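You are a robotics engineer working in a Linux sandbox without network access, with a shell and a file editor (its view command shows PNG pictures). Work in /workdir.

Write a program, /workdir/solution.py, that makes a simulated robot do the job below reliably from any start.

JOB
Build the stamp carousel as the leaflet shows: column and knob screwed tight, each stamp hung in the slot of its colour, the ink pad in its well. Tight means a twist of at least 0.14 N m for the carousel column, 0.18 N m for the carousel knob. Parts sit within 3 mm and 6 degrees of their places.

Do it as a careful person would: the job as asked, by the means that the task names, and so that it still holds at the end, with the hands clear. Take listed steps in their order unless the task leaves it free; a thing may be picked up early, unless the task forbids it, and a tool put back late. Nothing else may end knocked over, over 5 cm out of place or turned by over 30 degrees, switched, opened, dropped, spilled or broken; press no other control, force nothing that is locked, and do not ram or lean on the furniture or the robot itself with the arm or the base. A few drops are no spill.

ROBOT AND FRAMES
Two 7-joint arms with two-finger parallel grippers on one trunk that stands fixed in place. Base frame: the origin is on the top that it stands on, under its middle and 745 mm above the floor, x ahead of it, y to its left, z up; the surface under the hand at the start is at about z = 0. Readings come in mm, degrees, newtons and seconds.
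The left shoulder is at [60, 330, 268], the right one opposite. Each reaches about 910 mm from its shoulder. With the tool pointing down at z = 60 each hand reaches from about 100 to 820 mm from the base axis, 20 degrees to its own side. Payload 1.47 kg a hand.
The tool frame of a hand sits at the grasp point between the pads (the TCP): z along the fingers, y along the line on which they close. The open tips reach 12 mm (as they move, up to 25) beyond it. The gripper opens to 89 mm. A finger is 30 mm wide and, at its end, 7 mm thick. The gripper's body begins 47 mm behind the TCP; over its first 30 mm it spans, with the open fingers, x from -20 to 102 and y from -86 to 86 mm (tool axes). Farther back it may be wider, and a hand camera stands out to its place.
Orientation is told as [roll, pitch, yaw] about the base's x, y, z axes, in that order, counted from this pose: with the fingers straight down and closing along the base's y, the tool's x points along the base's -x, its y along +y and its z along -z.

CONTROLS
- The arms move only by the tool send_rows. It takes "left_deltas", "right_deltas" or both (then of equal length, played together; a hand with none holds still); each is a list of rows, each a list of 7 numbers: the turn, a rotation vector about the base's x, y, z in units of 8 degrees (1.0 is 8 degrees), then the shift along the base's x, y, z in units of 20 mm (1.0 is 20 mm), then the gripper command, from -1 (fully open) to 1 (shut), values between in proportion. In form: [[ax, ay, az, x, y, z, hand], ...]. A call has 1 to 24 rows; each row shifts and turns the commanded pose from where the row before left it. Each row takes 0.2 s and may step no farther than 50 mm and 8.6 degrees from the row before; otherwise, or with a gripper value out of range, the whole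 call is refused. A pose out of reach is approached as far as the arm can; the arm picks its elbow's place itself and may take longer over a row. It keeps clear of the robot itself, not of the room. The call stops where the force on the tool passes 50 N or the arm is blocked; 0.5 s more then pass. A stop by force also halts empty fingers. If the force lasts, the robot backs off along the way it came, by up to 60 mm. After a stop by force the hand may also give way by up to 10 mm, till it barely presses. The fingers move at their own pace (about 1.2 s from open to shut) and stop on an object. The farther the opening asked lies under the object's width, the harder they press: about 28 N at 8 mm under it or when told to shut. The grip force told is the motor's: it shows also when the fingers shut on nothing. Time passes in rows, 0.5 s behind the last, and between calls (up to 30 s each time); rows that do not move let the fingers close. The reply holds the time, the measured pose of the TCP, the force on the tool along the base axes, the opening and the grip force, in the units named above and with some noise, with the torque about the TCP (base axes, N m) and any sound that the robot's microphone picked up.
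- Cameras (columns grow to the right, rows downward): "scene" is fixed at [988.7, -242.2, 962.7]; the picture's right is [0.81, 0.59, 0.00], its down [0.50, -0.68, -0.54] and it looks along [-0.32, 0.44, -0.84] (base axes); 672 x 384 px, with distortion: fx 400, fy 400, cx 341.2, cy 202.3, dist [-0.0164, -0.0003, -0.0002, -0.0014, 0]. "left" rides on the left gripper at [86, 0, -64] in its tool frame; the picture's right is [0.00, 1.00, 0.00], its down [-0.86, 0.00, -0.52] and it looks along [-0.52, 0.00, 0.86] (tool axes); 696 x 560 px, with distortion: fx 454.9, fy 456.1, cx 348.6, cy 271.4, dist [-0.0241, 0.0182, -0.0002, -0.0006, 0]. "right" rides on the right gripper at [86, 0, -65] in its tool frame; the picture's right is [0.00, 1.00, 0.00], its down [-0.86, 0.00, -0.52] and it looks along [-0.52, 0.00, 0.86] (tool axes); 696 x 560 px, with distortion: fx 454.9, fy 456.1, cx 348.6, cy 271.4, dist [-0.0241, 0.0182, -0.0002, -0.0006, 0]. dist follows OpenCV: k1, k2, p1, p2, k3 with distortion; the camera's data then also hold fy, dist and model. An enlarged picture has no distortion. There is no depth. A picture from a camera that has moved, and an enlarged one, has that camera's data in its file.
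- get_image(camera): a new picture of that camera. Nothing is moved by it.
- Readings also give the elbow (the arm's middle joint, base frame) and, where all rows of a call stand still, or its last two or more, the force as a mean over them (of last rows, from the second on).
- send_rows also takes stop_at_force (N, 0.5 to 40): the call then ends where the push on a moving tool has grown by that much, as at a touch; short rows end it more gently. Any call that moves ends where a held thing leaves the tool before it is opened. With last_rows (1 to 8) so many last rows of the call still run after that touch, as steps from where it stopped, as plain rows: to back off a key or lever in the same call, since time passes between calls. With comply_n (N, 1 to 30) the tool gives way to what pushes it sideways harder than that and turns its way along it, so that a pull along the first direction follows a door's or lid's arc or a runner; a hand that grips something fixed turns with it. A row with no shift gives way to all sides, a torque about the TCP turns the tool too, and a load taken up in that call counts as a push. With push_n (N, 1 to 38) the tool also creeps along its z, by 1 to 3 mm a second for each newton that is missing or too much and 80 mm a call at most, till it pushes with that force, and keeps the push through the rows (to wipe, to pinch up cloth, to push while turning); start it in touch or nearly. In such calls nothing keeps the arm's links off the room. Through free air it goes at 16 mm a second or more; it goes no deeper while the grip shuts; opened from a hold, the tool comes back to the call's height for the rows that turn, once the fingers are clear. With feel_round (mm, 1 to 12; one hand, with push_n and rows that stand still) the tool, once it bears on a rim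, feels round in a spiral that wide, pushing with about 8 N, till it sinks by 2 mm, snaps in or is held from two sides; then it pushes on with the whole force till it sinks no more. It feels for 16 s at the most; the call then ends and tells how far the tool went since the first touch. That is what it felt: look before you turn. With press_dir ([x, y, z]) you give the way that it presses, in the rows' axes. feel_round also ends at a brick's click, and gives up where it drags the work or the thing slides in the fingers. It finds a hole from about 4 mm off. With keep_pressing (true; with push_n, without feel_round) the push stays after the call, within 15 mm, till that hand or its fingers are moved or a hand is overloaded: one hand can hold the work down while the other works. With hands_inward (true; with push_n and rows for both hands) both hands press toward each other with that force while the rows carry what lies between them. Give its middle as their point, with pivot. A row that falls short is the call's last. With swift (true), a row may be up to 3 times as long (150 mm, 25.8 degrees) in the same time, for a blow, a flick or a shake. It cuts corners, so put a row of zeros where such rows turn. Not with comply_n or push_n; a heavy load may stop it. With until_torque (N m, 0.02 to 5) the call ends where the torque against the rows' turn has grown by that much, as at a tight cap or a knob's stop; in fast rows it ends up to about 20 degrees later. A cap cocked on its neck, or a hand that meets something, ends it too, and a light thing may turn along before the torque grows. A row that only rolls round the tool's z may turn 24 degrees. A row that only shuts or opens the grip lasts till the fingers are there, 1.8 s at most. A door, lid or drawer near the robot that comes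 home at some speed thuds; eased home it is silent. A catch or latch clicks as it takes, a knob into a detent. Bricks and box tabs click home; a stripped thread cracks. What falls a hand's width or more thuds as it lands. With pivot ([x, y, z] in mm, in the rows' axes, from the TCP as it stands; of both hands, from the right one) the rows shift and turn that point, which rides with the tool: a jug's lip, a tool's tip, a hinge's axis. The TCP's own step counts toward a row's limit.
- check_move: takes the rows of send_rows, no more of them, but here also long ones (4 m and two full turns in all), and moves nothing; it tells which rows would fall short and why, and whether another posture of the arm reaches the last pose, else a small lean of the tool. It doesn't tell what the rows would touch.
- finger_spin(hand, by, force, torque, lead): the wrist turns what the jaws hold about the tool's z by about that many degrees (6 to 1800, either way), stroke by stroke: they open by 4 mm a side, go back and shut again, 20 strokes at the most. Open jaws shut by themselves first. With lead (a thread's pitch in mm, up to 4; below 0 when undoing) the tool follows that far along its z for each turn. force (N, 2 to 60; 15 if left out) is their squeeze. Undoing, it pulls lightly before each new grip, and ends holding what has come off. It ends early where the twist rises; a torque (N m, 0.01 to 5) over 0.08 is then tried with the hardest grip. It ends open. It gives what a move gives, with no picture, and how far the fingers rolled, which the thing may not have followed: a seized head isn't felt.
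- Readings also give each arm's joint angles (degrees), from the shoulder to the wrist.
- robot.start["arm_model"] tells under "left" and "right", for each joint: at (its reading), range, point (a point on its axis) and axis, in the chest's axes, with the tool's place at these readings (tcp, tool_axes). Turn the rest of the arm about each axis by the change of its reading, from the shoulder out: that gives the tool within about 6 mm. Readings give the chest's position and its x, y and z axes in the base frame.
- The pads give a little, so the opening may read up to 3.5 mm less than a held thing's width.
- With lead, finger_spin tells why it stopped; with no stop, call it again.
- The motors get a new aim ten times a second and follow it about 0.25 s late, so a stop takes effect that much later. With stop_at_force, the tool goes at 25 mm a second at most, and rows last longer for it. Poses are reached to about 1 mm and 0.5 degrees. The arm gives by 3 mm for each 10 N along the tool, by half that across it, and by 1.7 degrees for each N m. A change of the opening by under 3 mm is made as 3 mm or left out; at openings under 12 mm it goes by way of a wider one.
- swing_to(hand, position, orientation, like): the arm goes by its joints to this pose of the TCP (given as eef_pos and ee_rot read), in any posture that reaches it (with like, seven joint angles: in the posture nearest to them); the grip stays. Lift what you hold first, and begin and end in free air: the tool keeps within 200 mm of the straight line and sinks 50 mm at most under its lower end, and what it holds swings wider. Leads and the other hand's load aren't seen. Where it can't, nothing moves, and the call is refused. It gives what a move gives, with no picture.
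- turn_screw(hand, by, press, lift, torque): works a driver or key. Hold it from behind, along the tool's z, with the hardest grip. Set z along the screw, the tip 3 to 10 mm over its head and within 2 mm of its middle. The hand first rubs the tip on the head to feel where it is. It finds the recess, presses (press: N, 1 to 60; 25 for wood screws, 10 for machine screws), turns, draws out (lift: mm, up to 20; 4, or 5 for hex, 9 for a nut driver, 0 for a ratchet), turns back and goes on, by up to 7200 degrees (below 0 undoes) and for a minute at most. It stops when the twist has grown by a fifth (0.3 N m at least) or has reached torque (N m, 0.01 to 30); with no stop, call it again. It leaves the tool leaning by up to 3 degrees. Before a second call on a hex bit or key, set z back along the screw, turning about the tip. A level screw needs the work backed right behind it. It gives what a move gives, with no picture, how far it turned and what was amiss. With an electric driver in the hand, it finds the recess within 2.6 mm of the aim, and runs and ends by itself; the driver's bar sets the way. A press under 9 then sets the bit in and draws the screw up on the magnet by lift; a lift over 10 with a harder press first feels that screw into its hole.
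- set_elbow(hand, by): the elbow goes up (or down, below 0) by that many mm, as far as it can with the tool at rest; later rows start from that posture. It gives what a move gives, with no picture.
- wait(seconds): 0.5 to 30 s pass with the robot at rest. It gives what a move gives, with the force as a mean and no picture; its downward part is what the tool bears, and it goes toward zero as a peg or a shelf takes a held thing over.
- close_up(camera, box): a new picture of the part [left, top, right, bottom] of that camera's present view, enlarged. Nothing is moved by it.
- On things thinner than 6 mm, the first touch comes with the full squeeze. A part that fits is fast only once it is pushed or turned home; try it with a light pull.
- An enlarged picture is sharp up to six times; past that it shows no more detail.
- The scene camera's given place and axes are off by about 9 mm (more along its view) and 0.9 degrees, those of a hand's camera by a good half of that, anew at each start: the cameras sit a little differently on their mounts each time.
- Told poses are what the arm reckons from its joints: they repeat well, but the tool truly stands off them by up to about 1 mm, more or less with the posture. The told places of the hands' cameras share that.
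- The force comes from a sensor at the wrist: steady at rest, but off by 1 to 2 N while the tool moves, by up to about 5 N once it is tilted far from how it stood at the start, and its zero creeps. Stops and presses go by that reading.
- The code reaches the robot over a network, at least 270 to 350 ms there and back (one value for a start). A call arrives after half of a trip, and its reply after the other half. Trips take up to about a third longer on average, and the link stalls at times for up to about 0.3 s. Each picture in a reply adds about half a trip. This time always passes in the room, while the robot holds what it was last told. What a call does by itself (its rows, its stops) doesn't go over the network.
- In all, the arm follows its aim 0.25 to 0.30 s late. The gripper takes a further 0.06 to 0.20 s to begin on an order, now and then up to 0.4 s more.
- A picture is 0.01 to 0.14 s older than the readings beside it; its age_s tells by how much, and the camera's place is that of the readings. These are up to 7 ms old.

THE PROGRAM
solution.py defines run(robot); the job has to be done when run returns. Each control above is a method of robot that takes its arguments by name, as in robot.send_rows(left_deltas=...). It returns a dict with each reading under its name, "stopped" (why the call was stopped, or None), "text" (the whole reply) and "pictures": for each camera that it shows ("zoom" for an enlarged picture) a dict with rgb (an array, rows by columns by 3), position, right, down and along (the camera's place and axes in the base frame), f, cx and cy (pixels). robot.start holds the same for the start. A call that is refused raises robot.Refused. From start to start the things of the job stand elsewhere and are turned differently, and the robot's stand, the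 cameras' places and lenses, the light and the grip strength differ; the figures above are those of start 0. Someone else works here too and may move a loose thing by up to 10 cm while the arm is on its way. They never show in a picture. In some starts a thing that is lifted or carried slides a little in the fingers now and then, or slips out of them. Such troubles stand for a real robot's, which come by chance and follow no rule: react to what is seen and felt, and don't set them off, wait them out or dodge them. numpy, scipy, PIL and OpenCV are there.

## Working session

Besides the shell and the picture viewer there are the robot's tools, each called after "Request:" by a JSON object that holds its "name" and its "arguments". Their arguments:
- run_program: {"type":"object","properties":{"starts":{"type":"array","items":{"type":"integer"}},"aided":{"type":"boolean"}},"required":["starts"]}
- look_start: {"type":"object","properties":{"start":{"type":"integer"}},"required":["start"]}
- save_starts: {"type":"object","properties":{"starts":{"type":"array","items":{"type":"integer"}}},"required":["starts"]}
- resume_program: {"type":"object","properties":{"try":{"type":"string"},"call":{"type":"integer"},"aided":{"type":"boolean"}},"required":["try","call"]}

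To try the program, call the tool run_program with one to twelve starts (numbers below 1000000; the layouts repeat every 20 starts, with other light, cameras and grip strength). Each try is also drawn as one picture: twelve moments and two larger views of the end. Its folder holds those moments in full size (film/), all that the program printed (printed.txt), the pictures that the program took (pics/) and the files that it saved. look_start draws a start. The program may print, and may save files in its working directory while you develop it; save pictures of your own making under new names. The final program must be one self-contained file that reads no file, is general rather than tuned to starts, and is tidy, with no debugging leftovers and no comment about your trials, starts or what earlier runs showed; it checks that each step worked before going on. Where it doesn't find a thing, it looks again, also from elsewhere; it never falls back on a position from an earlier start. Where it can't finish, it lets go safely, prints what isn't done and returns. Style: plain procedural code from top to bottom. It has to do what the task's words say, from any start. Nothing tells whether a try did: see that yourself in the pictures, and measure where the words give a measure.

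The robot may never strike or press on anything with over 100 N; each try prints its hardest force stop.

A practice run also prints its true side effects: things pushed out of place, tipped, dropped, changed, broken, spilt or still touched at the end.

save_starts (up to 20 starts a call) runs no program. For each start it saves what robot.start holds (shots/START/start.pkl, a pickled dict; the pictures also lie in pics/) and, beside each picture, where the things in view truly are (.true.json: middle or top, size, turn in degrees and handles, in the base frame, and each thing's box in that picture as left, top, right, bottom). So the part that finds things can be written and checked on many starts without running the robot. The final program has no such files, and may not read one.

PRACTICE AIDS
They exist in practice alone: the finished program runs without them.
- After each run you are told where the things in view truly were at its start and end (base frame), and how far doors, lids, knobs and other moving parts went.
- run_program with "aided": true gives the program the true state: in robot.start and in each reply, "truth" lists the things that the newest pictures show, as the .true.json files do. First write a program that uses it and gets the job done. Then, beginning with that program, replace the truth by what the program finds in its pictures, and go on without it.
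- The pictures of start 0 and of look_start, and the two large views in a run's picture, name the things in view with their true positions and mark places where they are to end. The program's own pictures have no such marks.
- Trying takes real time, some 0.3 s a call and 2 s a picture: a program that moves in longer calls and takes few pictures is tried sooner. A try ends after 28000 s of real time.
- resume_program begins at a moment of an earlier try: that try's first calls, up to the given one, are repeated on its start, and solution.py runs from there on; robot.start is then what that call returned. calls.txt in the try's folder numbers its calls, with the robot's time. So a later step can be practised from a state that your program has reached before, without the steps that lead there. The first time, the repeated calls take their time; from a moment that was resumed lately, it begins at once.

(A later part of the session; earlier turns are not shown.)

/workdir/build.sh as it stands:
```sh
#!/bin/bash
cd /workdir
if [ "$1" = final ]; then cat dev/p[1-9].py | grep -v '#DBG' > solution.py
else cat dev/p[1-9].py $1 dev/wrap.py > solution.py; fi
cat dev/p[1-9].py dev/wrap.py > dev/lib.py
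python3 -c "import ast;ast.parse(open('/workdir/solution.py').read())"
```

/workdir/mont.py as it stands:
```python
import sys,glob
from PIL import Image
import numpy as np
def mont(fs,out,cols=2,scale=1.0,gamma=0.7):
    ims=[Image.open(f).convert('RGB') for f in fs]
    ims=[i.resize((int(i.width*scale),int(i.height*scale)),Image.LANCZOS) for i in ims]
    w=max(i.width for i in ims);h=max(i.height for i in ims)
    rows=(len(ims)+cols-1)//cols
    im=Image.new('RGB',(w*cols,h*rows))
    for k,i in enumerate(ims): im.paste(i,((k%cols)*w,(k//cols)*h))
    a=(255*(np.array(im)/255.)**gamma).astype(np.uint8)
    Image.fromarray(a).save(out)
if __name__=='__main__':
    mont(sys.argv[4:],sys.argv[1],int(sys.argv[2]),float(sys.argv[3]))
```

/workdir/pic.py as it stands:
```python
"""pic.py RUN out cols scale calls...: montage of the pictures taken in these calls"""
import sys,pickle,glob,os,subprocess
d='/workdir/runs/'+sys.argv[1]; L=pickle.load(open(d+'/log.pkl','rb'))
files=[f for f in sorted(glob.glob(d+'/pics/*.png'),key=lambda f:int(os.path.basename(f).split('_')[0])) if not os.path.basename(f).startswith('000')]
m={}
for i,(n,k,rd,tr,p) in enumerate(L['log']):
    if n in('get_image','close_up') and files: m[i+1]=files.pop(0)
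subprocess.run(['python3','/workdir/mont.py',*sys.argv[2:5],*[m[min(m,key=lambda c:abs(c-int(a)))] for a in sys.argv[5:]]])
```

```bash
cd /workdir && cat dev/p3.py
```

```text
# ---------------------------------------------------------------- colours

# Hue from, hue to, least and greatest saturation, least and greatest brightness.
SHADES = {
    "red": (-10, 11, 0.58, 1, 50, 999), "orange": (12, 31, 0.72, 1, 70, 999),
    "yellow": (37, 58, 0.72, 1, 70, 999), "green": (100, 150, 0.42, 1, 35, 999),
    "teal": (158, 198, 0.47, 1, 35, 999), "blue": (206, 248, 0.42, 1, 20, 999),
    "purple": (252, 298, 0.38, 1, 35, 999), "pink": (318, 356, 0.28, 0.7, 75, 999),
    "brass": (20, 54, 0.7, 1, 45, 999), "steel": (0, 360, 0, 0.26, 70, 999),
    "wood": (16, 42, 0.3, 0.85, 40, 999), "slate": (44, 260, 0, 0.42, 10, 85),
    "cream": (22, 52, 0.12, 0.5, 55, 999), "paper": (0, 360, 0, 0.32, 90, 999),
}
# What a thing is first seen by: a shade, where that is on it, its least and greatest length, and least width.
MARKS = {
    "base": [("slate", (0, 0, BASE_TOP), 235, 330, 94)],
    "column": [("steel", (0, 0, 110), 4, 45, 1.6), ("steel", (0, 0, 49.6), 8, 30, 3.2),
               ("steel", (0, 0, 51), 80, 135, 8), ("steel", (0, 0, 58), 80, 135, 8)],
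    "ring": [("brass", (0, 0, 4), 22, 48, 8.8)],
    "wheel": [("teal", (0, 33, PLATE_TOP), 18, 45, 7.2), ("pink", (-23, -23, PLATE_TOP), 18, 45, 7.2)],
    "sleeve": [("brass", (0, 0, 8), 15, 45, 6)],
    "dish": [("hole", (0, 0, 4), 3, 11, 1.2)],
    "knob": [("brass", (0, 0, 23), 20, 65, 8)],
    "stamp": [(None, (0, 0, 49), 15, 50, 6)],
    "pad": [("blue", (0, 0, PAD_TOP), 45, 95, 18), ("blue", (0, 0, 3), 70, 105, 28),
            ("blue", (-25, 0, 7), 68, 100, 8), ("blue", (-8, 0, 3), 68, 110, 18)],
}
# How things rest, as (tilt, height of what they rest on): as laid out, and after a fall.
USUAL_RESTS = {"base": [(0, 0)], "ring": [(0, 6), (0, 17)], "dish": [(0, 0), (0, 8)]}
OTHER_RESTS = {"column": [(90, 4), (90, 16)], "sleeve": [(90, 8), (0, 18)],
               "pad": [(180, 4), (90, 4), (0, 18), (180, 18)],
               "dish": [(11, 0), (0, 18), (180, 4), (180, 18), (90, 4)],
               "knob": [(180, 4), (180, 18), (70, 6), (94, 6), (0, 18)],
               "stamp": [(94, 6), (94, 18), (47, 2), (0, 18), (180, 8)]}
SURE_SCORES = {"stamp": 0.5, "column": 0.55, "knob": 0.95}  # below these, the other ways to rest are tried too
LEVELS = (0.0, BOARD_TOP, 17.3)  # what things rest on: the table, a board, the ring's supports or the base
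CLUTTER_TOP = 32.0  # the height allowed for at the edge of whatever else stands on the table
GRID = np.moveaxis(np.mgrid[220.0:830.0:2.0, -400.0:880.0:2.0], 0, -1)  # the table within reach


def shade_mask(view, shade):
    """The pixels of a shade; a hole is whatever is small and much darker than what lies round it."""
    if "shades" not in view:
        hsv = cv2.cvtColor(cv2.GaussianBlur(view["rgb"].astype(np.float32) / GRADES, (0, 0), 0.8), cv2.COLOR_RGB2HSV)
        masks = {"hole": hsv[..., 2] < 0.72 * cv2.morphologyEx(hsv[..., 2], cv2.MORPH_CLOSE, np.ones((19, 19)))}
        for name, bounds in SHADES.items():
            least, most = np.array(bounds, float).reshape(3, 2).T
            masks[name] = cv2.inRange(hsv, least, most) | cv2.inRange(hsv, least + [360, 0, 0], most + [360, 0, 0])
        view["shades"] = {name: np.packbits(mask, axis=1) for name, mask in masks.items()}
    return np.unpackbits(view["shades"][shade], axis=1, count=view["rgb"].shape[1])


def painted_parts(thing, view):
    """The thing's parts of a sure shade, as (shade, convex pieces)."""
    kind = thing["kind"]
    if kind == "base":
        return [("slate", [prism(rectangle(0, BASE_HALF), 0, BASE_TOP)])]
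    if kind == "pad":
        label, tin = prism(rectangle(0, LABEL_HALF), PAD_TOP, PAD_TOP), prism(rectangle(0, TIN_HALF), 0, LID_RIM)
        return [("blue", [label if unit(view["place"] - thing["pos"]) @ thing["rot"][:, 2] > 0.45 else tin])]
    if kind == "wheel":
        return [(colour, [prism(wheel_patch(slot), PLATE_TOP, PLATE_TOP)]) for slot, colour in enumerate(COLOURS)]
    if kind == "stamp":
        return [(thing["name"].split()[0], pieces(kind)[-1:])]
    return [({"column": "steel", "dish": "cream"}.get(kind, "brass"), pieces(kind))]


def silhouette(view, thing, convex_pieces):
    mask = np.zeros(view["rgb"].shape[:2], np.uint8)
    place, axes = camera_of(view)
    for corners in convex_pieces:
        corners = thing["pos"] + corners @ thing["rot"].T
        corners = corners[(corners - place) @ axes[2] > 15.0]
        if len(corners):
            cv2.fillConvexPoly(mask, cv2.convexHull((project(view, corners) * 4).astype(np.int32)), 1, shift=2)
    return mask


def grown(mask, pixels):
    return cv2.dilate(mask, np.ones((2 * int(pixels) + 1,) * 2, np.uint8))


def colour_match(thing, view):
    """How well the thing's painted parts fill patches of their shade (1 at best)."""
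    scores = []
    for shade, convex_pieces in painted_parts(thing, view):
        inside = silhouette(view, thing, convex_pieces)
        left, top, width, height = cv2.boundingRect(inside)
        rim = int(4.0 / pixel_size(view, thing["pos"])) + 1
        box = np.s_[max(top - rim, 0):top + height + rim, max(left - rim, 0):left + width + rim]
        inside, seen = inside[box], shade_mask(view, shade)[box]
        around = grown(inside, rim) - inside
        if shade == "steel" and tilt_of(thing) < 45.0:  # upright steel mirrors the table
            scores.append(0.75 - 0.75 * (seen & around).sum() / (1.0 + around.sum()))
        else:
            scores.append((inside & seen).sum() / (1.0 + inside.sum() + (seen & around).sum()))
    return float(np.mean(scores))


# ---------------------------------------------------------------- finding things

def from_above(view, image, height):
    """The image as it falls on the table's grid at this height."""
    pixels = project(view, np.dstack([GRID, np.full(GRID.shape[:2], height)]))
    return cv2.remap(image, pixels.astype(np.float32), None, cv2.INTER_LINEAR)


def covered(view, names):
    """The pixels that the fingers and the named things take up."""
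    pos, rot = view["tool"]
    mask = silhouette(view, {"pos": pos, "rot": rot},
                      [prism(rectangle(middle[:2], half[:2]), middle[2] - half[2], middle[2] + half[2])
                       for middle, half in zip(*hand_boxes(view["opening"]))][:8])
    for name in names:
        mask |= silhouette(view, things[name], pieces(things[name]["kind"]))
    return grown(mask, 3)


def sightings(view, shade, shortest, longest, narrowest, height, taken):
    """Patches of a shade and size outside the taken pixels, as (pixel, bearing of the long side)."""
    mask = cv2.morphologyEx(shade_mask(view, shade) & (1 - taken), cv2.MORPH_CLOSE, np.ones((3, 3)))
    mask = cv2.morphologyEx(mask, cv2.MORPH_OPEN, np.ones((3, 3) if longest < 200 else (9, 9)))
    found = []
    for contour in cv2.findContours(mask, cv2.RETR_EXTERNAL, cv2.CHAIN_APPROX_SIMPLE)[0]:
        outline = np.array([point_at_height(view, p[0], height)[:2] for p in cv2.convexHull(contour)])
        middle, sides, angle = cv2.minAreaRect(outline.astype(np.float32))
        if shortest <= max(sides) <= longest and min(sides) > narrowest:
            found.append((project(view, np.array([*middle, height])), angle + 90.0 * (sides[1] > sides[0])))
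    return found


def all_rests(name):
    return USUAL_RESTS.get(name, [(0, 4)]) + OTHER_RESTS.get(name.split()[-1], [])


def on_open_table(point):
    """Whether a point is on the table's grid and not behind the leaflet's lower edge."""
    if "leaflet" in things:
        ahead, across, _ = (point - things["leaflet"]["pos"]) @ things["leaflet"]["rot"]
        if ahead < -8.0 and abs(across) < LEAFLET_HALF:
            return False
    return (GRID[0, 0] < point[:2]).all() and (point[:2] < GRID[-1, -1]).all()


def guesses(name, view, rests):
    """For each patch in the view, the poses at rest in which the thing would explain it."""
    kind = name.split()[-1]
    taken = covered(view, [other for other in others_than(name) if kind != "column" or other == "leaflet"])
    for shade, mark, *size in MARKS[kind]:
        level = mark[2] if size[0] < 80 else BASE_TOP
        for pixel, angle in sightings(view, shade or name.split()[0], *size, level, taken):
            if not on_open_table(point_at_height(view, pixel, 15.0)):
                continue
            all_round = angle + np.arange(0, 360, 15)
            level_yaws = {"base": [angle, angle + 180], "pad": [angle + 90], "wheel": all_round}.get(kind, [0])
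            if name == "base" and name in things:  # a push does not turn it end for end
                level_yaws = [yaw for yaw in level_yaws if heading(yaw) @ things[name]["rot"][:, 0] >= 0.0]
            group = []
            for tilt, ground in rests:
                for yaw in all_round if tilt % 180 else level_yaws:
                    rot = turn(UP * yaw) @ turn([0, tilt, 0])
                    height = ground - lowest(new_thing(name, np.zeros(3), rot)) + (rot @ mark)[2]
                    group.append(new_thing(name, point_at_height(view, pixel, height) - rot @ mark, rot))
            if group:
                yield group


def shows(view, thing):
    """Whether the view holds the whole thing, with little in front of it."""
    corners = corners_of(thing)
    if not in_picture(view, project(view, corners)).all() or hidden_by_fingers(view, corners).mean() > 0.2:
        return False
    inside = silhouette(view, thing, pieces(thing["kind"]))
    return (inside & covered(view, others_than(thing["name"]))).sum() < 0.3 * inside.sum()


def others_than(name):
    """The things whose places are sure and that may hide this one."""
    return [other for other in things if name != "base" and other not in (name, "base", *state["doubtful"])]


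def may_lean(thing):
    return thing["kind"] in ("wheel", "dish", "pad") or 15.0 < tilt_of(thing) < 165.0


def fit_flat(thing, views, reaches, spread, **options):
    """Fits a thing that can only slide and turn on what it stands on."""
    return fit(thing, views, reaches, (spread, spread, 1e-3), (1e-3, 1e-3, spread / 4.0), **options)


def settle(thing, views, reaches, rise=4.0, lean=None):
    """Fits a thing that rests on the table or a board; returns it with a score (1 at best)."""
    lean = lean or (6.0 if may_lean(thing) else 0.4)
    if thing["kind"] == "base":  # a camera that is not yet calibrated misjudges its height and tilt
        thing, match = fit(dict(thing, pos=flat(thing["pos"])), views, (20, 12, 6, 3, 1.5), (20, 20, 12), (0.7, 0.7, 5))
        thing = new_thing("base", flat(thing["pos"]), turn(UP * bearing(thing["rot"][:, 0])))
    else:
        thing, match = fit(thing, views, reaches, (6, 6, rise), (lean, lean, 8))
    if lowest(thing) < -1.5:
        sight = middle_of(thing) - camera_of(views[0])[0]
        thing = moved(thing, -sight * lowest(thing) / sight[2])
        thing, match = fit(thing, views, reaches[-2:], (6, 6, 0.05), (lean, lean, 8))
    if thing["kind"] != "base":
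        match *= on_open_table(middle_of(thing)) * min(
            in_picture(views[0], project(views[0], corners_of(thing))).mean() / 0.75, 1.0)
    afloat = max(lowest(thing) - BASE_TOP - 3.0, 0.0)
    askew = abs(tilt_of(thing) - resting_tilt(thing))
    tint = np.mean([colour_match(thing, view) for view in views])
    return thing, match * (0.25 + tint) - 0.05 * afloat - 0.005 * askew


def by_score(result):
    return result[1]


def resting_tilt(thing):
    return min((tilt for tilt, _ in all_rests(thing["name"])), key=lambda tilt: abs(tilt - tilt_of(thing)))


def grounded(thing, view, expected):
    """The thing as it most likely rests: at its usual tilt, and moved along the line of sight onto a surface."""
    tilt, usual = tilt_of(thing), resting_tilt(thing)
    if abs(usual - tilt) < (25.0 if 60 < usual < 120 else 2.5):
        thing = moved(thing, turned=unit(np.cross(UP, thing["rot"][:, 2])) * (usual - tilt), about=middle_of(thing))
    height = (2.0 * lowest(thing) + expected) / 3.0 - 2.0 * (2.5 < tilt < 20.0)
    level = min(LEVELS, key=lambda level: abs(level - height))
    sight = middle_of(thing) - camera_of(view)[0]
    return moved(thing, sight * (level - lowest(thing)) / sight[2])


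def polish(thing, views, reaches=(3, 1.5), rise=4.0, enough=0.75):
    """Settles the thing again from nearby poses, as long as that gives a better score."""
    expected, best, last = lowest(thing), settle(thing, views, reaches, rise), -1.0
    while last + 0.03 < best[1] < enough:
        thing, last = best
        mark = thing["pos"] + thing["rot"] @ MARKS[thing["kind"]][0][1]
        sight = unit(mark - camera_of(views[0])[0])
        starts = [moved(thing, by=sight * rise * step) for step in (-2.2, -1.1, 1.1, 2.2) if rise > 1.0]
        if may_lean(thing):
            starts += [moved(thing, turned=axis * 7.0, about=mark) for axis in (*np.eye(3), *-np.eye(3))]
        best = max([best] + [settle(start, views, reaches, rise) for start in starts], key=by_score)
    if rise > 1.0:
        thing, score = settle(grounded(best[0], views[0], expected), views, reaches[-2:], 1e-3, 1e-3)
        if score > best[1] - 0.15:
            return thing, max(score, best[1])
    return best


def best_pose(name, views, rests):
    """The pose of this thing that the views bear out best, with its score."""
    rough = []
    for view in views:
        for group in guesses(name, view, rests):
            tints = [colour_match(guess, view) for guess in group]
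            group = [settle(guess, [view], (4, 2.5), 0.1) for guess, tint in zip(group, tints)
                     if tint > max(0.3, max(tints) - 0.25)]
            rough += [(*polish(thing, [view], rise=0.1, enough=0.6), view)
                      for thing, score in sorted(group, key=by_score)[-3:] if score > 0.2]
    best = (None, 0.0)
    for thing, score, view in sorted(rough, key=by_score, reverse=True)[:4]:
        if score > best[1] - 0.1:
            near = [view] + sorted((v for v in views if v is not view and shows(v, thing)),
                                   key=lambda v: pixel_size(v, thing["pos"]))[:2]
            thing, score = polish(thing, near, enough=0.9)
            astray = max(np.linalg.norm(thing["pos"] - things.get(name, thing)["pos"]) - 150.0, 0.0)
            refuted = sum(np.linalg.norm(thing["pos"] - pos) < 20.0 for pos in state["refuted"].get(name, []))
            best = max(best, (thing, score - min(astray / 2000.0, 0.1) - 0.12 * refuted), key=by_score)
    return best


def accept(thing):
    """Takes a newly found pose as true; what is built on the base goes with the base."""
    note("found", thing, against_truth(thing))  #DBG
    if thing["name"] == "base":
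        for name in state["placed"]:
            things[name] = in_room(relative(things[name], things["base"]["pos"], things["base"]["rot"]),
                                   thing["pos"], thing["rot"])
    things[thing["name"]] = thing
    state["doubtful"].discard(thing["name"])


def distrust(thing):
    """Takes note that a thing is to be sought again, and rather elsewhere than at this pose."""
    state["refuted"].setdefault(thing["name"], []).append(thing["pos"])
    state["doubtful"].add(thing["name"])


def find(names, views, least=0.4):
    """Finds these things in the views, the clearest first; returns the names of those not found."""
    found = {}
    for name in names:
        found[name] = best_pose(name, views, USUAL_RESTS.get(name, [(0, 4)]))
        if found[name][1] > SURE_SCORES.get(name.split()[-1], 0.7):
            note("score", found[name][1])  #DBG
            accept(found.pop(name)[0])
    for name in found:
        rests = OTHER_RESTS.get(name.split()[-1], [])
        thing, score = best_pose(name, views, rests)
        found[name] = max(found[name], (thing, score - 0.05), key=by_score)
    while found and max(found.values(), key=by_score)[1] > least:
        name = max(found, key=lambda name: found[name][1])
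        note("score", found[name][1])  #DBG
        accept(found.pop(name)[0])
        for other, (thing, _) in found.items():
            if thing and np.linalg.norm(middle_of(thing) - middle_of(things[name])) < 20.0:
                found[other] = best_pose(other, views, all_rests(other))
    if found: note("not found", list(found.items()))  #DBG
    return list(found)


def find_leaflet(views):
    """Finds the leaflet by its lower edge, where its paper meets the table."""
    seen, paper = 1e-3, 0.0
    for view in views:
        free = 1 - covered(view, things)
        seen = seen + from_above(view, free.astype(np.float32), 0.0)
        paper = paper + from_above(view, (free & shade_mask(view, "paper")).astype(np.float32), 0.0)
    best = (0.3, None)
    for yaw in range(-30, 31, 2):
        ahead, across = np.einsum("ij,ikl->jkl", turn(UP * yaw)[:2, :2], np.mgrid[-130:131:2, -220:221:2])
        kernel = (np.abs(ahead) < 12.0) * (np.abs(across) < LEAFLET_HALF) * -np.sign(ahead)
        answer = cv2.filter2D(paper / seen, -1, kernel / (kernel > 0).sum(), borderType=cv2.BORDER_CONSTANT)
        if answer.max() > best[0]:
            best = (answer.max(), new_thing("leaflet", [*GRID.reshape(-1, 2)[answer.argmax()], 0.0], turn(UP * yaw)))
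    if best[1]:
        things["leaflet"] = fit(best[1], views, (12, 6, 3, 1.5), (5, 15, 0.01), (0.01, 0.01, 2))[0]
        note("leaflet", best, things["leaflet"])  #DBG


# ---------------------------------------------------------------- the table's map

def map_ground(view):
    """Adds to the map where the view shows the table, where that is bare, and where it has a step."""
    free = (1 - covered(view, things)).astype(np.float32)
    level = cv2.GaussianBlur(np.log(view["rgb"].sum(2, np.float32) / GRADES + 30.0), (0, 0), 1.3)
    slope = np.hypot(cv2.Sobel(level, -1, 1, 0), cv2.Sobel(level, -1, 0, 1)) / 8.0
    wood = free * shade_mask(view, "wood")
    state["ground"] = state["ground"] + np.dstack([
        from_above(view, free, CLUTTER_TOP - 8.0), from_above(view, wood, CLUTTER_TOP - 8.0),
        from_above(view, wood, BOARD_TOP), from_above(view, wood * np.minimum(slope, 0.03), BOARD_TOP)])


def review(view):
    """Checks that the loose things in the view are where they were, and seeks those that are not."""
    for name, thing in things.items():
        if name not in ("base", "leaflet", *state["placed"]) and shows(view, thing):
            if polish(thing, [view], enough=0.4)[1] < 0.36:
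                note("doubt", thing, polish(thing, [view], enough=0.4), against_truth(thing))  #DBG
                state["doubtful"].add(name)
    find(sorted(state["doubtful"] - {"base"}), [view], least=0.5)
    map_ground(view)
```

```bash
cd /workdir && ls runs | tail -12; cat pic2.py; for s in 704 714 717; do echo == $s; cat runs/038_start$s/printed.txt | uniq -c; ls runs/038_start$s/pics | grep png | tail -14 | tr '\n' ' '; done
```

```text
037_start616
037_start619
038_start701
038_start704
038_start705
038_start708
038_start711
038_start712
038_start714
038_start715
038_start717
038_start718
"""pic2.py RUN out cols scale calls...: as pic.py, for runs without a log"""
import sys,glob,os,subprocess
d='/workdir/runs/'+sys.argv[1]
files=[f for f in sorted(glob.glob(d+'/pics/*.png'),key=lambda f:int(os.path.basename(f).split('_')[0])) if not os.path.basename(f).startswith('000')]
m={int(l.split()[0]):files.pop(0) for l in open(d+'/calls.txt') if l.split()[-1] in('get_image','close_up') and files}
fs=[m[min(m,key=lambda c:abs(c-int(a)))] for a in sys.argv[5:]]; print([os.path.basename(f) for f in fs])
subprocess.run(['python3','/workdir/mont.py',*sys.argv[2:5],*fs])
== 704
      1 knob: the fingers did not get hold of the knob
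      1 knob: the knob slipped out of the fingers
      6 knob: there is no place to set the knob down
      1 Not done: knob, yellow stamp, green stamp, teal stamp, blue stamp, purple stamp, pink stamp, red stamp, orange stamp, pad.
186_zoom.png 194_zoom.png 195_left.png 202_zoom.png 205_right.png 206_zoom.png 219_right.png 220_zoom.png 224_right.png 227_right.png 228_zoom.png 239_right.png 242_right.png 243_zoom.png == 714
      4 orange stamp: there is no place to set the orange stamp down
      2 there is no place to set the orange stamp down
      4 orange stamp: there is no place to set the orange stamp down
      4 pad: there is no place to set the orange stamp down
      4 orange stamp: there is no place to set the orange stamp down
      4 pad: there is no place to set the orange stamp down
      4 orange stamp: there is no place to set the orange stamp down
      4 pad: there is no place to set the orange stamp down
      1 Not done: orange stamp, pad.
435_zoom.png 437_zoom.png 447_zoom.png 449_left.png 450_zoom.png 458_zoom.png 469_zoom.png 471_left.png 472_zoom.png 479_zoom.png 490_zoom.png 492_left.png 493_zoom.png 501_zoom.png == 717
      1 knob: the knob is not seen in its place
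      7 knob: the knob is nowhere to be seen
      1 Not done: knob, yellow stamp, green stamp, teal stamp, blue stamp, purple stamp, pink stamp, red stamp, orange stamp, pad.
430_right.png 432_right.png 435_left.png 440_left.png 442_left.png 444_left.png 446_left.png 448_left.png 450_left.png 452_left.png 454_left.png 459_right.png 461_right.png 464_left.png 
```

```bash
cd /workdir && tail -45 runs/038_start704/calls.txt | cut -c1-100; python3 pic2.py 038_start704 v/a.png 3 0.7 193 194 207 208 212 215 216 227 230 231
```

```text
188 482.1 s get_image
189 494.9 s set_elbow
190 499.1 s send_rows
191 499.4 s get_image
192 500.3 s close_up
193 502.2 s send_rows
194 505.5 s send_rows
195 507.1 s send_rows
196 508.6 s send_rows
197 510.1 s send_rows
198 511.2 s send_rows
199 512.8 s send_rows
200 516.1 s send_rows
201 519.0 s send_rows
202 519.3 s get_image
203 536.4 s send_rows
204 536.7 s get_image
205 537.5 s close_up
206 539.6 s send_rows
207 542.8 s send_rows
208 544.5 s send_rows
209 545.9 s send_rows
210 547.4 s send_rows
211 549.1 s send_rows
212 552.4 s send_rows
213 554.0 s send_rows
214 555.1 s send_rows
215 556.8 s send_rows
216 557.9 s send_rows
217 559.6 s send_rows
218 560.7 s send_rows
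219 562.4 s send_rows
220 563.5 s send_rows
221 565.0 s send_rows
222 566.1 s send_rows
223 572.4 s send_rows
224 578.2 s send_rows
225 583.9 s send_rows
226 587.8 s send_rows
227 589.2 s send_rows
228 590.7 s send_rows
229 592.1 s send_rows
230 593.4 s set_elbow
231 599.6 s send_rows
232 600.9 s send_rows
['228_zoom.png', '228_zoom.png', '243_zoom.png', '243_zoom.png', '243_zoom.png', '243_zoom.png', '243_zoom.png', '243_zoom.png', '243_zoom.png', '243_zoom.png']
```

View /workdir/v/a.png

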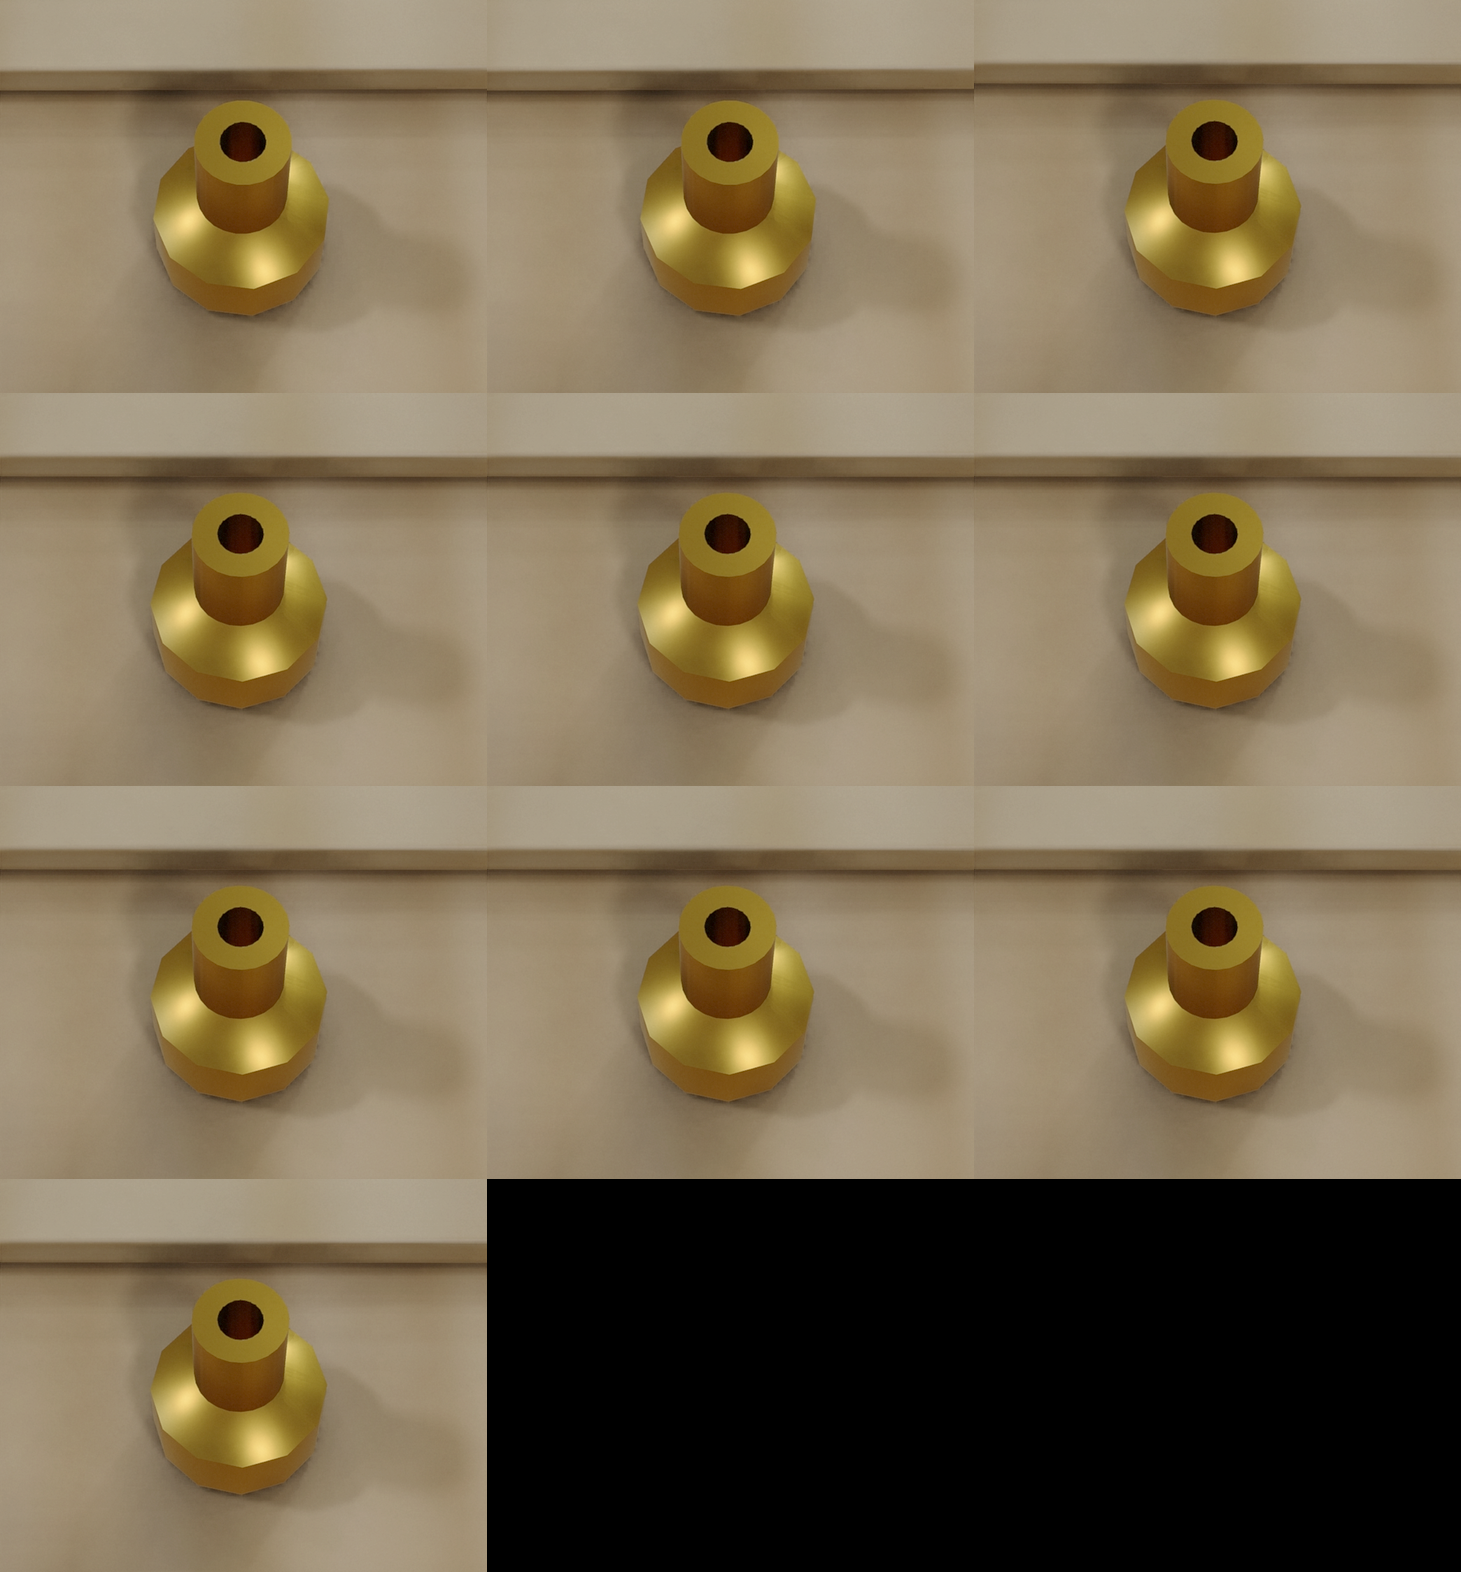

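```bash
cd /workdir && grep -n -E "close_up|get_image" runs/038_start714/calls.txt | tail -8; python3 mont.py v/a.png 3 0.55 runs/038_start714/pics/{472_zoom,479_zoom,490_zoom,492_left,493_zoom,501_zoom}.png; grep -E "close_up|get_image" runs/038_start717/calls.txt | awk '{printf "%s:%s ", $1, substr($4,1,1)}'; ls runs/038_start717/pics | grep png | tr '\n' ' '
```

```text
420:420 971.4 s close_up
422:422 978.8 s get_image
423:423 979.6 s close_up
430:430 994.5 s close_up
440:440 1015.1 s close_up
442:442 1031.4 s get_image
443:443 1032.3 s close_up
451:451 1053.8 s close_up
7:g 9:g 11:g 13:g 16:g 19:g 21:g 23:g 26:g 28:g 30:g 33:g 36:g 37:c 44:g 45:g 51:c 101:g 102:c 109:c 118:c 120:g 121:c 128:g 135:c 137:g 138:c 145:c 154:c 157:g 158:c 165:c 173:g 174:c 182:c 183:g 189:c 191:g 192:c 199:c 208:c 210:c 212:c 215:c 219:c 221:c 224:c 226:g 228:g 230:g 232:g 234:g 236:g 238:g 240:g 243:g 245:g 248:g 252:g 254:g 256:g 258:g 260:g 262:g 264:g 266:g 269:g 271:g 274:g 278:g 280:g 282:g 284:g 286:g 288:g 290:g 292:g 296:g 298:g 301:g 305:g 307:g 309:g 311:g 313:g 315:g 317:g 319:g 323:g 325:g 328:g 332:g 334:g 336:g 338:g 340:g 342:g 344:g 346:g 350:g 352:g 355:g 359:g 361:g 363:g 365:g 367:g 369:g 371:g 373:g 377:g 379:g 382:g 386:g 388:g 390:g 392:g 394:g 396:g 398:g 400:g 404:g 406:g 409:g 000_left.png 000_right.png 000_scene.png 009_left.png 012_left.png 014_left.png 017_left.png 021_left.png 025_left.png 028_left.png 031_left.png 035_right.png 038_right.png 040_right.png 045_right.png 049_left.png 050_zoom.png 059_left.png 060_left.png 067_zoom.png 127_left.png 128_zoom.png 136_zoom.png 146_zoom.png 148_left.png 149_zoom.png 157_left.png 165_zoom.png 167_left.png 168_zoom.png 176_zoom.png 187_zoom.png 190_right.png 191_zoom.png 199_zoom.png 208_left.png 209_zoom.png 218_zoom.png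 219_left.png 225_zoom.png 227_left.png 228_zoom.png 236_zoom.png 246_zoom.png 248_zoom.png 250_zoom.png 253_zoom.png 257_zoom.png 260_zoom.png 263_zoom.png 265_left.png 267_left.png 269_left.png 272_left.png 274_left.png 276_left.png 279_left.png 281_left.png 284_right.png 286_right.png 290_left.png 294_left.png 296_left.png 298_left.png 301_left.png 303_left.png 305_left.png 307_left.png 310_left.png 313_right.png 315_right.png 319_left.png 323_left.png 325_left.png 327_left.png 330_left.png 332_left.png 334_left.png 336_left.png 338_left.png 343_right.png 345_right.png 348_left.png 353_left.png 355_left.png 357_left.png 359_left.png 361_left.png 364_left.png 366_left.png 368_left.png 372_right.png 374_right.png 378_left.png 382_left.png 384_left.png 386_left.png 388_left.png 391_left.png 393_left.png 395_left.png 397_left.png 401_right.png 403_right.png 407_left.png 411_left.png 413_left.png 415_left.png 417_left.png 420_left.png 422_left.png 424_left.png 426_left.png 430_right.png 432_right.png 435_left.png 440_left.png 442_left.png 444_left.png 446_left.png 448_left.png 450_left.png 452_left.png 454_left.png 459_right.png 461_right.png 464_left.png 
```

View /workdir/v/a.png

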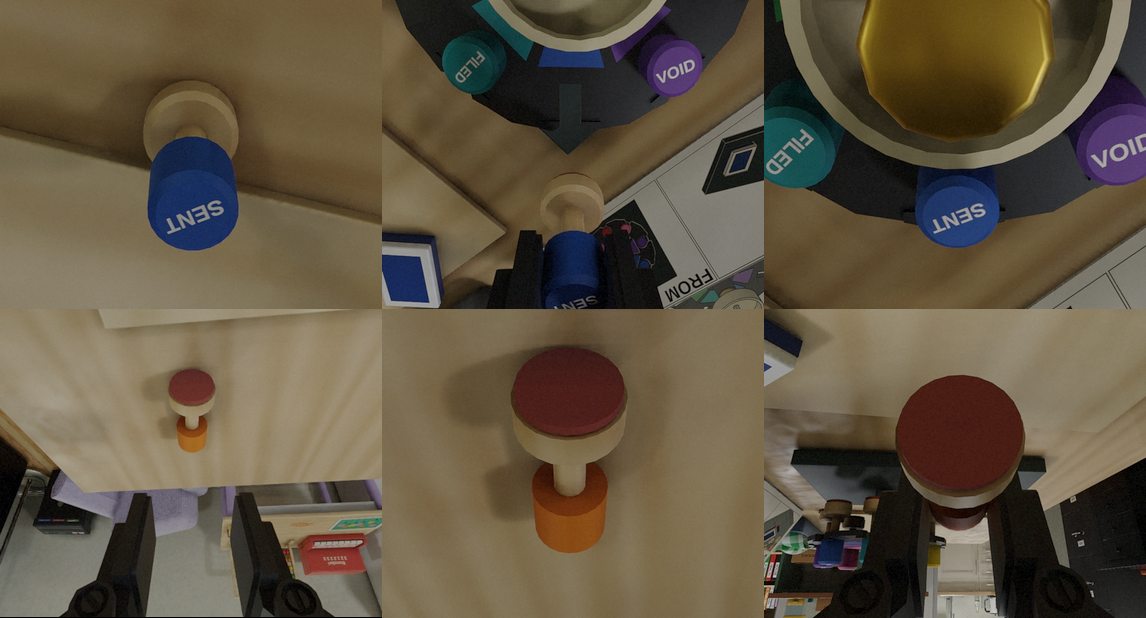

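```bash
cd /workdir && sed -n 192,212p runs/038_start717/calls.txt; python3 mont.py v/a.png 3 0.55 runs/038_start717/pics/{228_zoom,236_zoom,246_zoom,248_zoom,250_zoom,253_zoom}.png; cat runs/038_start717/pics/236_zoom.json; ls runs/038_start717
```

```text
192 495.7 s close_up
193 497.7 s send_rows
194 501.0 s send_rows
195 503.4 s send_rows
196 505.0 s send_rows
197 506.6 s send_rows
198 512.8 s send_rows
199 513.1 s close_up
200 514.5 s send_rows
201 517.8 s send_rows
202 519.2 s send_rows
203 524.5 s send_rows
204 526.0 s send_rows
205 527.5 s send_rows
206 529.1 s send_rows
207 530.6 s send_rows
208 531.0 s close_up
209 534.6 s send_rows
210 534.9 s close_up
211 539.1 s send_rows
212 539.5 s close_up
{"position": [598.3, 242.4, 290.6], "right": [0.523, -0.8523, -0.0026], "down": [-0.8358, -0.5134, 0.1942], "along": [-0.1668, -0.0994, -0.9809], "f": 912.5, "cx": 354.8, "cy": 72.9, "age_s": 0.045}calls.txt
film
film.png
pics
printed.txt
solution.py
```

View /workdir/v/a.png

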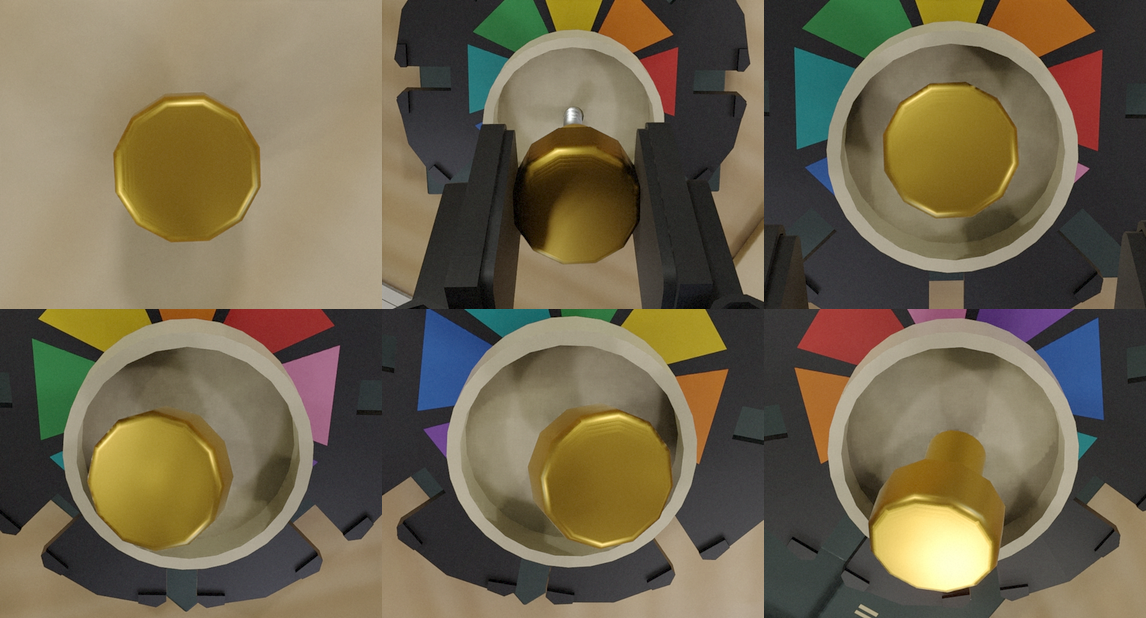

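```bash
cd /workdir
./build.sh && cat dev/wrap.py && cat lg.sh sm.sh && cat dev/e40.py && cat snap.py
```

```text
# ---- development wrapper
import time as _time, pickle as _pickle, traceback as _tb, base64 as _b64
_out = [None]
def _fmt(a):
    if isinstance(a, (float, np.floating)): return '%.2f' % a
    if isinstance(a, np.ndarray): return '[' + ' '.join('%.1f' % x for x in a.ravel()) + ']'
    if isinstance(a, (list, tuple)): return '[' + ' '.join(_fmt(x) for x in a) + ']'
    if isinstance(a, dict) and 'kind' in a: return '<%s %s t%.1f>%.0f y%.1f>' % (a['name'], _fmt(a['pos']), tilt_of(a), bearing(a['rot'][:, 2]), bearing(a['rot'][:, 0]))
    return str(a)
def note(*a):
    s = '%d %.0fs ' % (state.get('ncall', 0), state['readings']['time'] if 'readings' in state else 0) + ' '.join(_fmt(x) for x in a)
    if _out[0]: _out[0].write(s + '\n')
    elif state.get('verbose'): print(s)
_order = order
_SKIP = ('robot', 'readings', 'log', 'snaps', 'truth', 'ground', 'grounds')
def restore():
    import zlib; a, b, g = _pickle.loads(zlib.decompress(_b64.b64decode(SNAP))); state.update(a); things.clear(); things.update(b)
    state['ground'] = np.dstack([cv2.resize(x.astype(np.float32), GRID.shape[1::-1], interpolation=cv2.INTER_NEAREST) for x in g])
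def order(name, **k):
    state['snaps'].setdefault(state['ncall'], _pickle.dumps(({a: b for a, b in state.items() if a not in _SKIP}, things)))
    r = _order(name, **k); state['ncall'] = state.get('ncall', 0) + 1
    rd = state['readings']
    state['log'].append((name, k, {a: b for a, b in rd.items() if a not in ('pictures', 'truth')}, r.get('truth'),
                         {c: {a: b for a, b in p.items() if a != 'rgb'} for c, p in r.get('pictures', {}).items()}))
    if r.get('truth'): state['truth'].update({t['name']: t for t in r['truth']})
    ex = [l for l in r['text'].split('\n') if not l.startswith(('left_', 'right_', 'chest', 'time', 'left joints', 'right joints', 'taken', 'stops so', 'hardest')) and 'times; it has' not in l]
    if ex: note('   >>', name, ' | '.join(ex)[:600])
    return r
def truth(n): return next(t for k, t in state['truth'].items() if n in k)
_run = run
def run(robot):
    _out[0] = open('out.txt', 'w', buffering=1); t = _time.time(); c = _time.process_time()
    state['log'] = []; state['ncall'] = 0; state['snaps'] = {}; state['truth'] = {x['name']: x for x in robot.start.get('truth') or []}
    try:
        if 'main' in globals(): begin(robot); main()
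        else: _run(robot)
    except Exception:
        note('CRASH', _tb.format_exc()); print(_tb.format_exc()[-300:])
    note('real', _time.time() - t, 'cpu', _time.process_time() - c)
    state['snaps'].setdefault(state['ncall'], _pickle.dumps(({a: b for a, b in state.items() if a not in _SKIP}, things)))
    _pickle.dump({'snaps': state['snaps'], 'log': state['log'], 'mount': state.get('mount'), 'gain': state.get('gain'), 'things': things, 'ground': state.get('ground')}, open('log.pkl', 'wb'))
_TN = {'base': 'carousel base', 'pad': 'pad tin'}
def truth_of(n):
    k = _TN.get(n) or (n.split()[0] + ' office' if 'stamp' in n else n)
    t = next((t for a, t in state.get('truth', {}).items() if k in a), None)
    return '' if t is None else 'T%s y%s t%s' % (t['centre'], t['yaw'], t['tilt'])
def against_truth(th):
    n = th['name']; k = _TN.get(n) or (n.split()[0] + ' office' if 'stamp' in n else n)
    t = next((t for a, t in state.get('truth', {}).items() if k in a), None)
    if t is None: return ''
    return 'E%s t%s y%s' % (_fmt(on_axis(th, t['size'][2] / 2) - t['centre']), t['tilt'], t['yaw'])
#!/bin/bash
# lg.sh RUN from to [extra-exclude]
awk -v a=$2 -v b=$3 '$1+0>=a && $1+0<=b' runs/$1/out.txt | grep -v -E "  at |torque grew|changed by as much${4:+|$4}" | sed 's/ stamp//g' | cut -c1-${W:-210}
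#!/bin/bash
# sm.sh RUNNO : troubles and oddities of all starts of a run
for d in runs/$1_start*; do echo "== $(basename $d) $(tail -1 $d/out.txt | cut -c1-60)"; grep -E "TROUBLE|CRASH|leant|heard|Error|missed" $d/out.txt | sed 's/; the commanded pose is now the measured one//; s/ stamp//g; s/   >> send_rows//; s/stopped in row//' | cut -c1-110 | head -${2:-12}; done

def main():
    restore()
    state["troubled"] = True
    note(sorted(state["placed"]), sorted(state["tried"]))
    succeeds(4, do_step, "red stamp")
    for names in ([*STAMPS, "pad"],):
        if any([succeeds(4, do_step, name) for name in sorted(set(names) - state["placed"], key=ease_of)]):
            succeeds(2, inspect)
    succeeds(3, withdraw)
    print(sorted(state["placed"]))
import sys,pickle,base64,zlib,numpy as np
L=pickle.load(open('/workdir/runs/%s/log.pkl'%sys.argv[1],'rb')); n=int(sys.argv[2])
a,b=pickle.loads(L['snaps'][n]); g=[x[::2,::2].astype(np.float16) for x in np.moveaxis(L['ground'],-1,0)]
print('SNAP=%r'%base64.b64encode(zlib.compress(pickle.dumps((a,b,g)))).decode())
```

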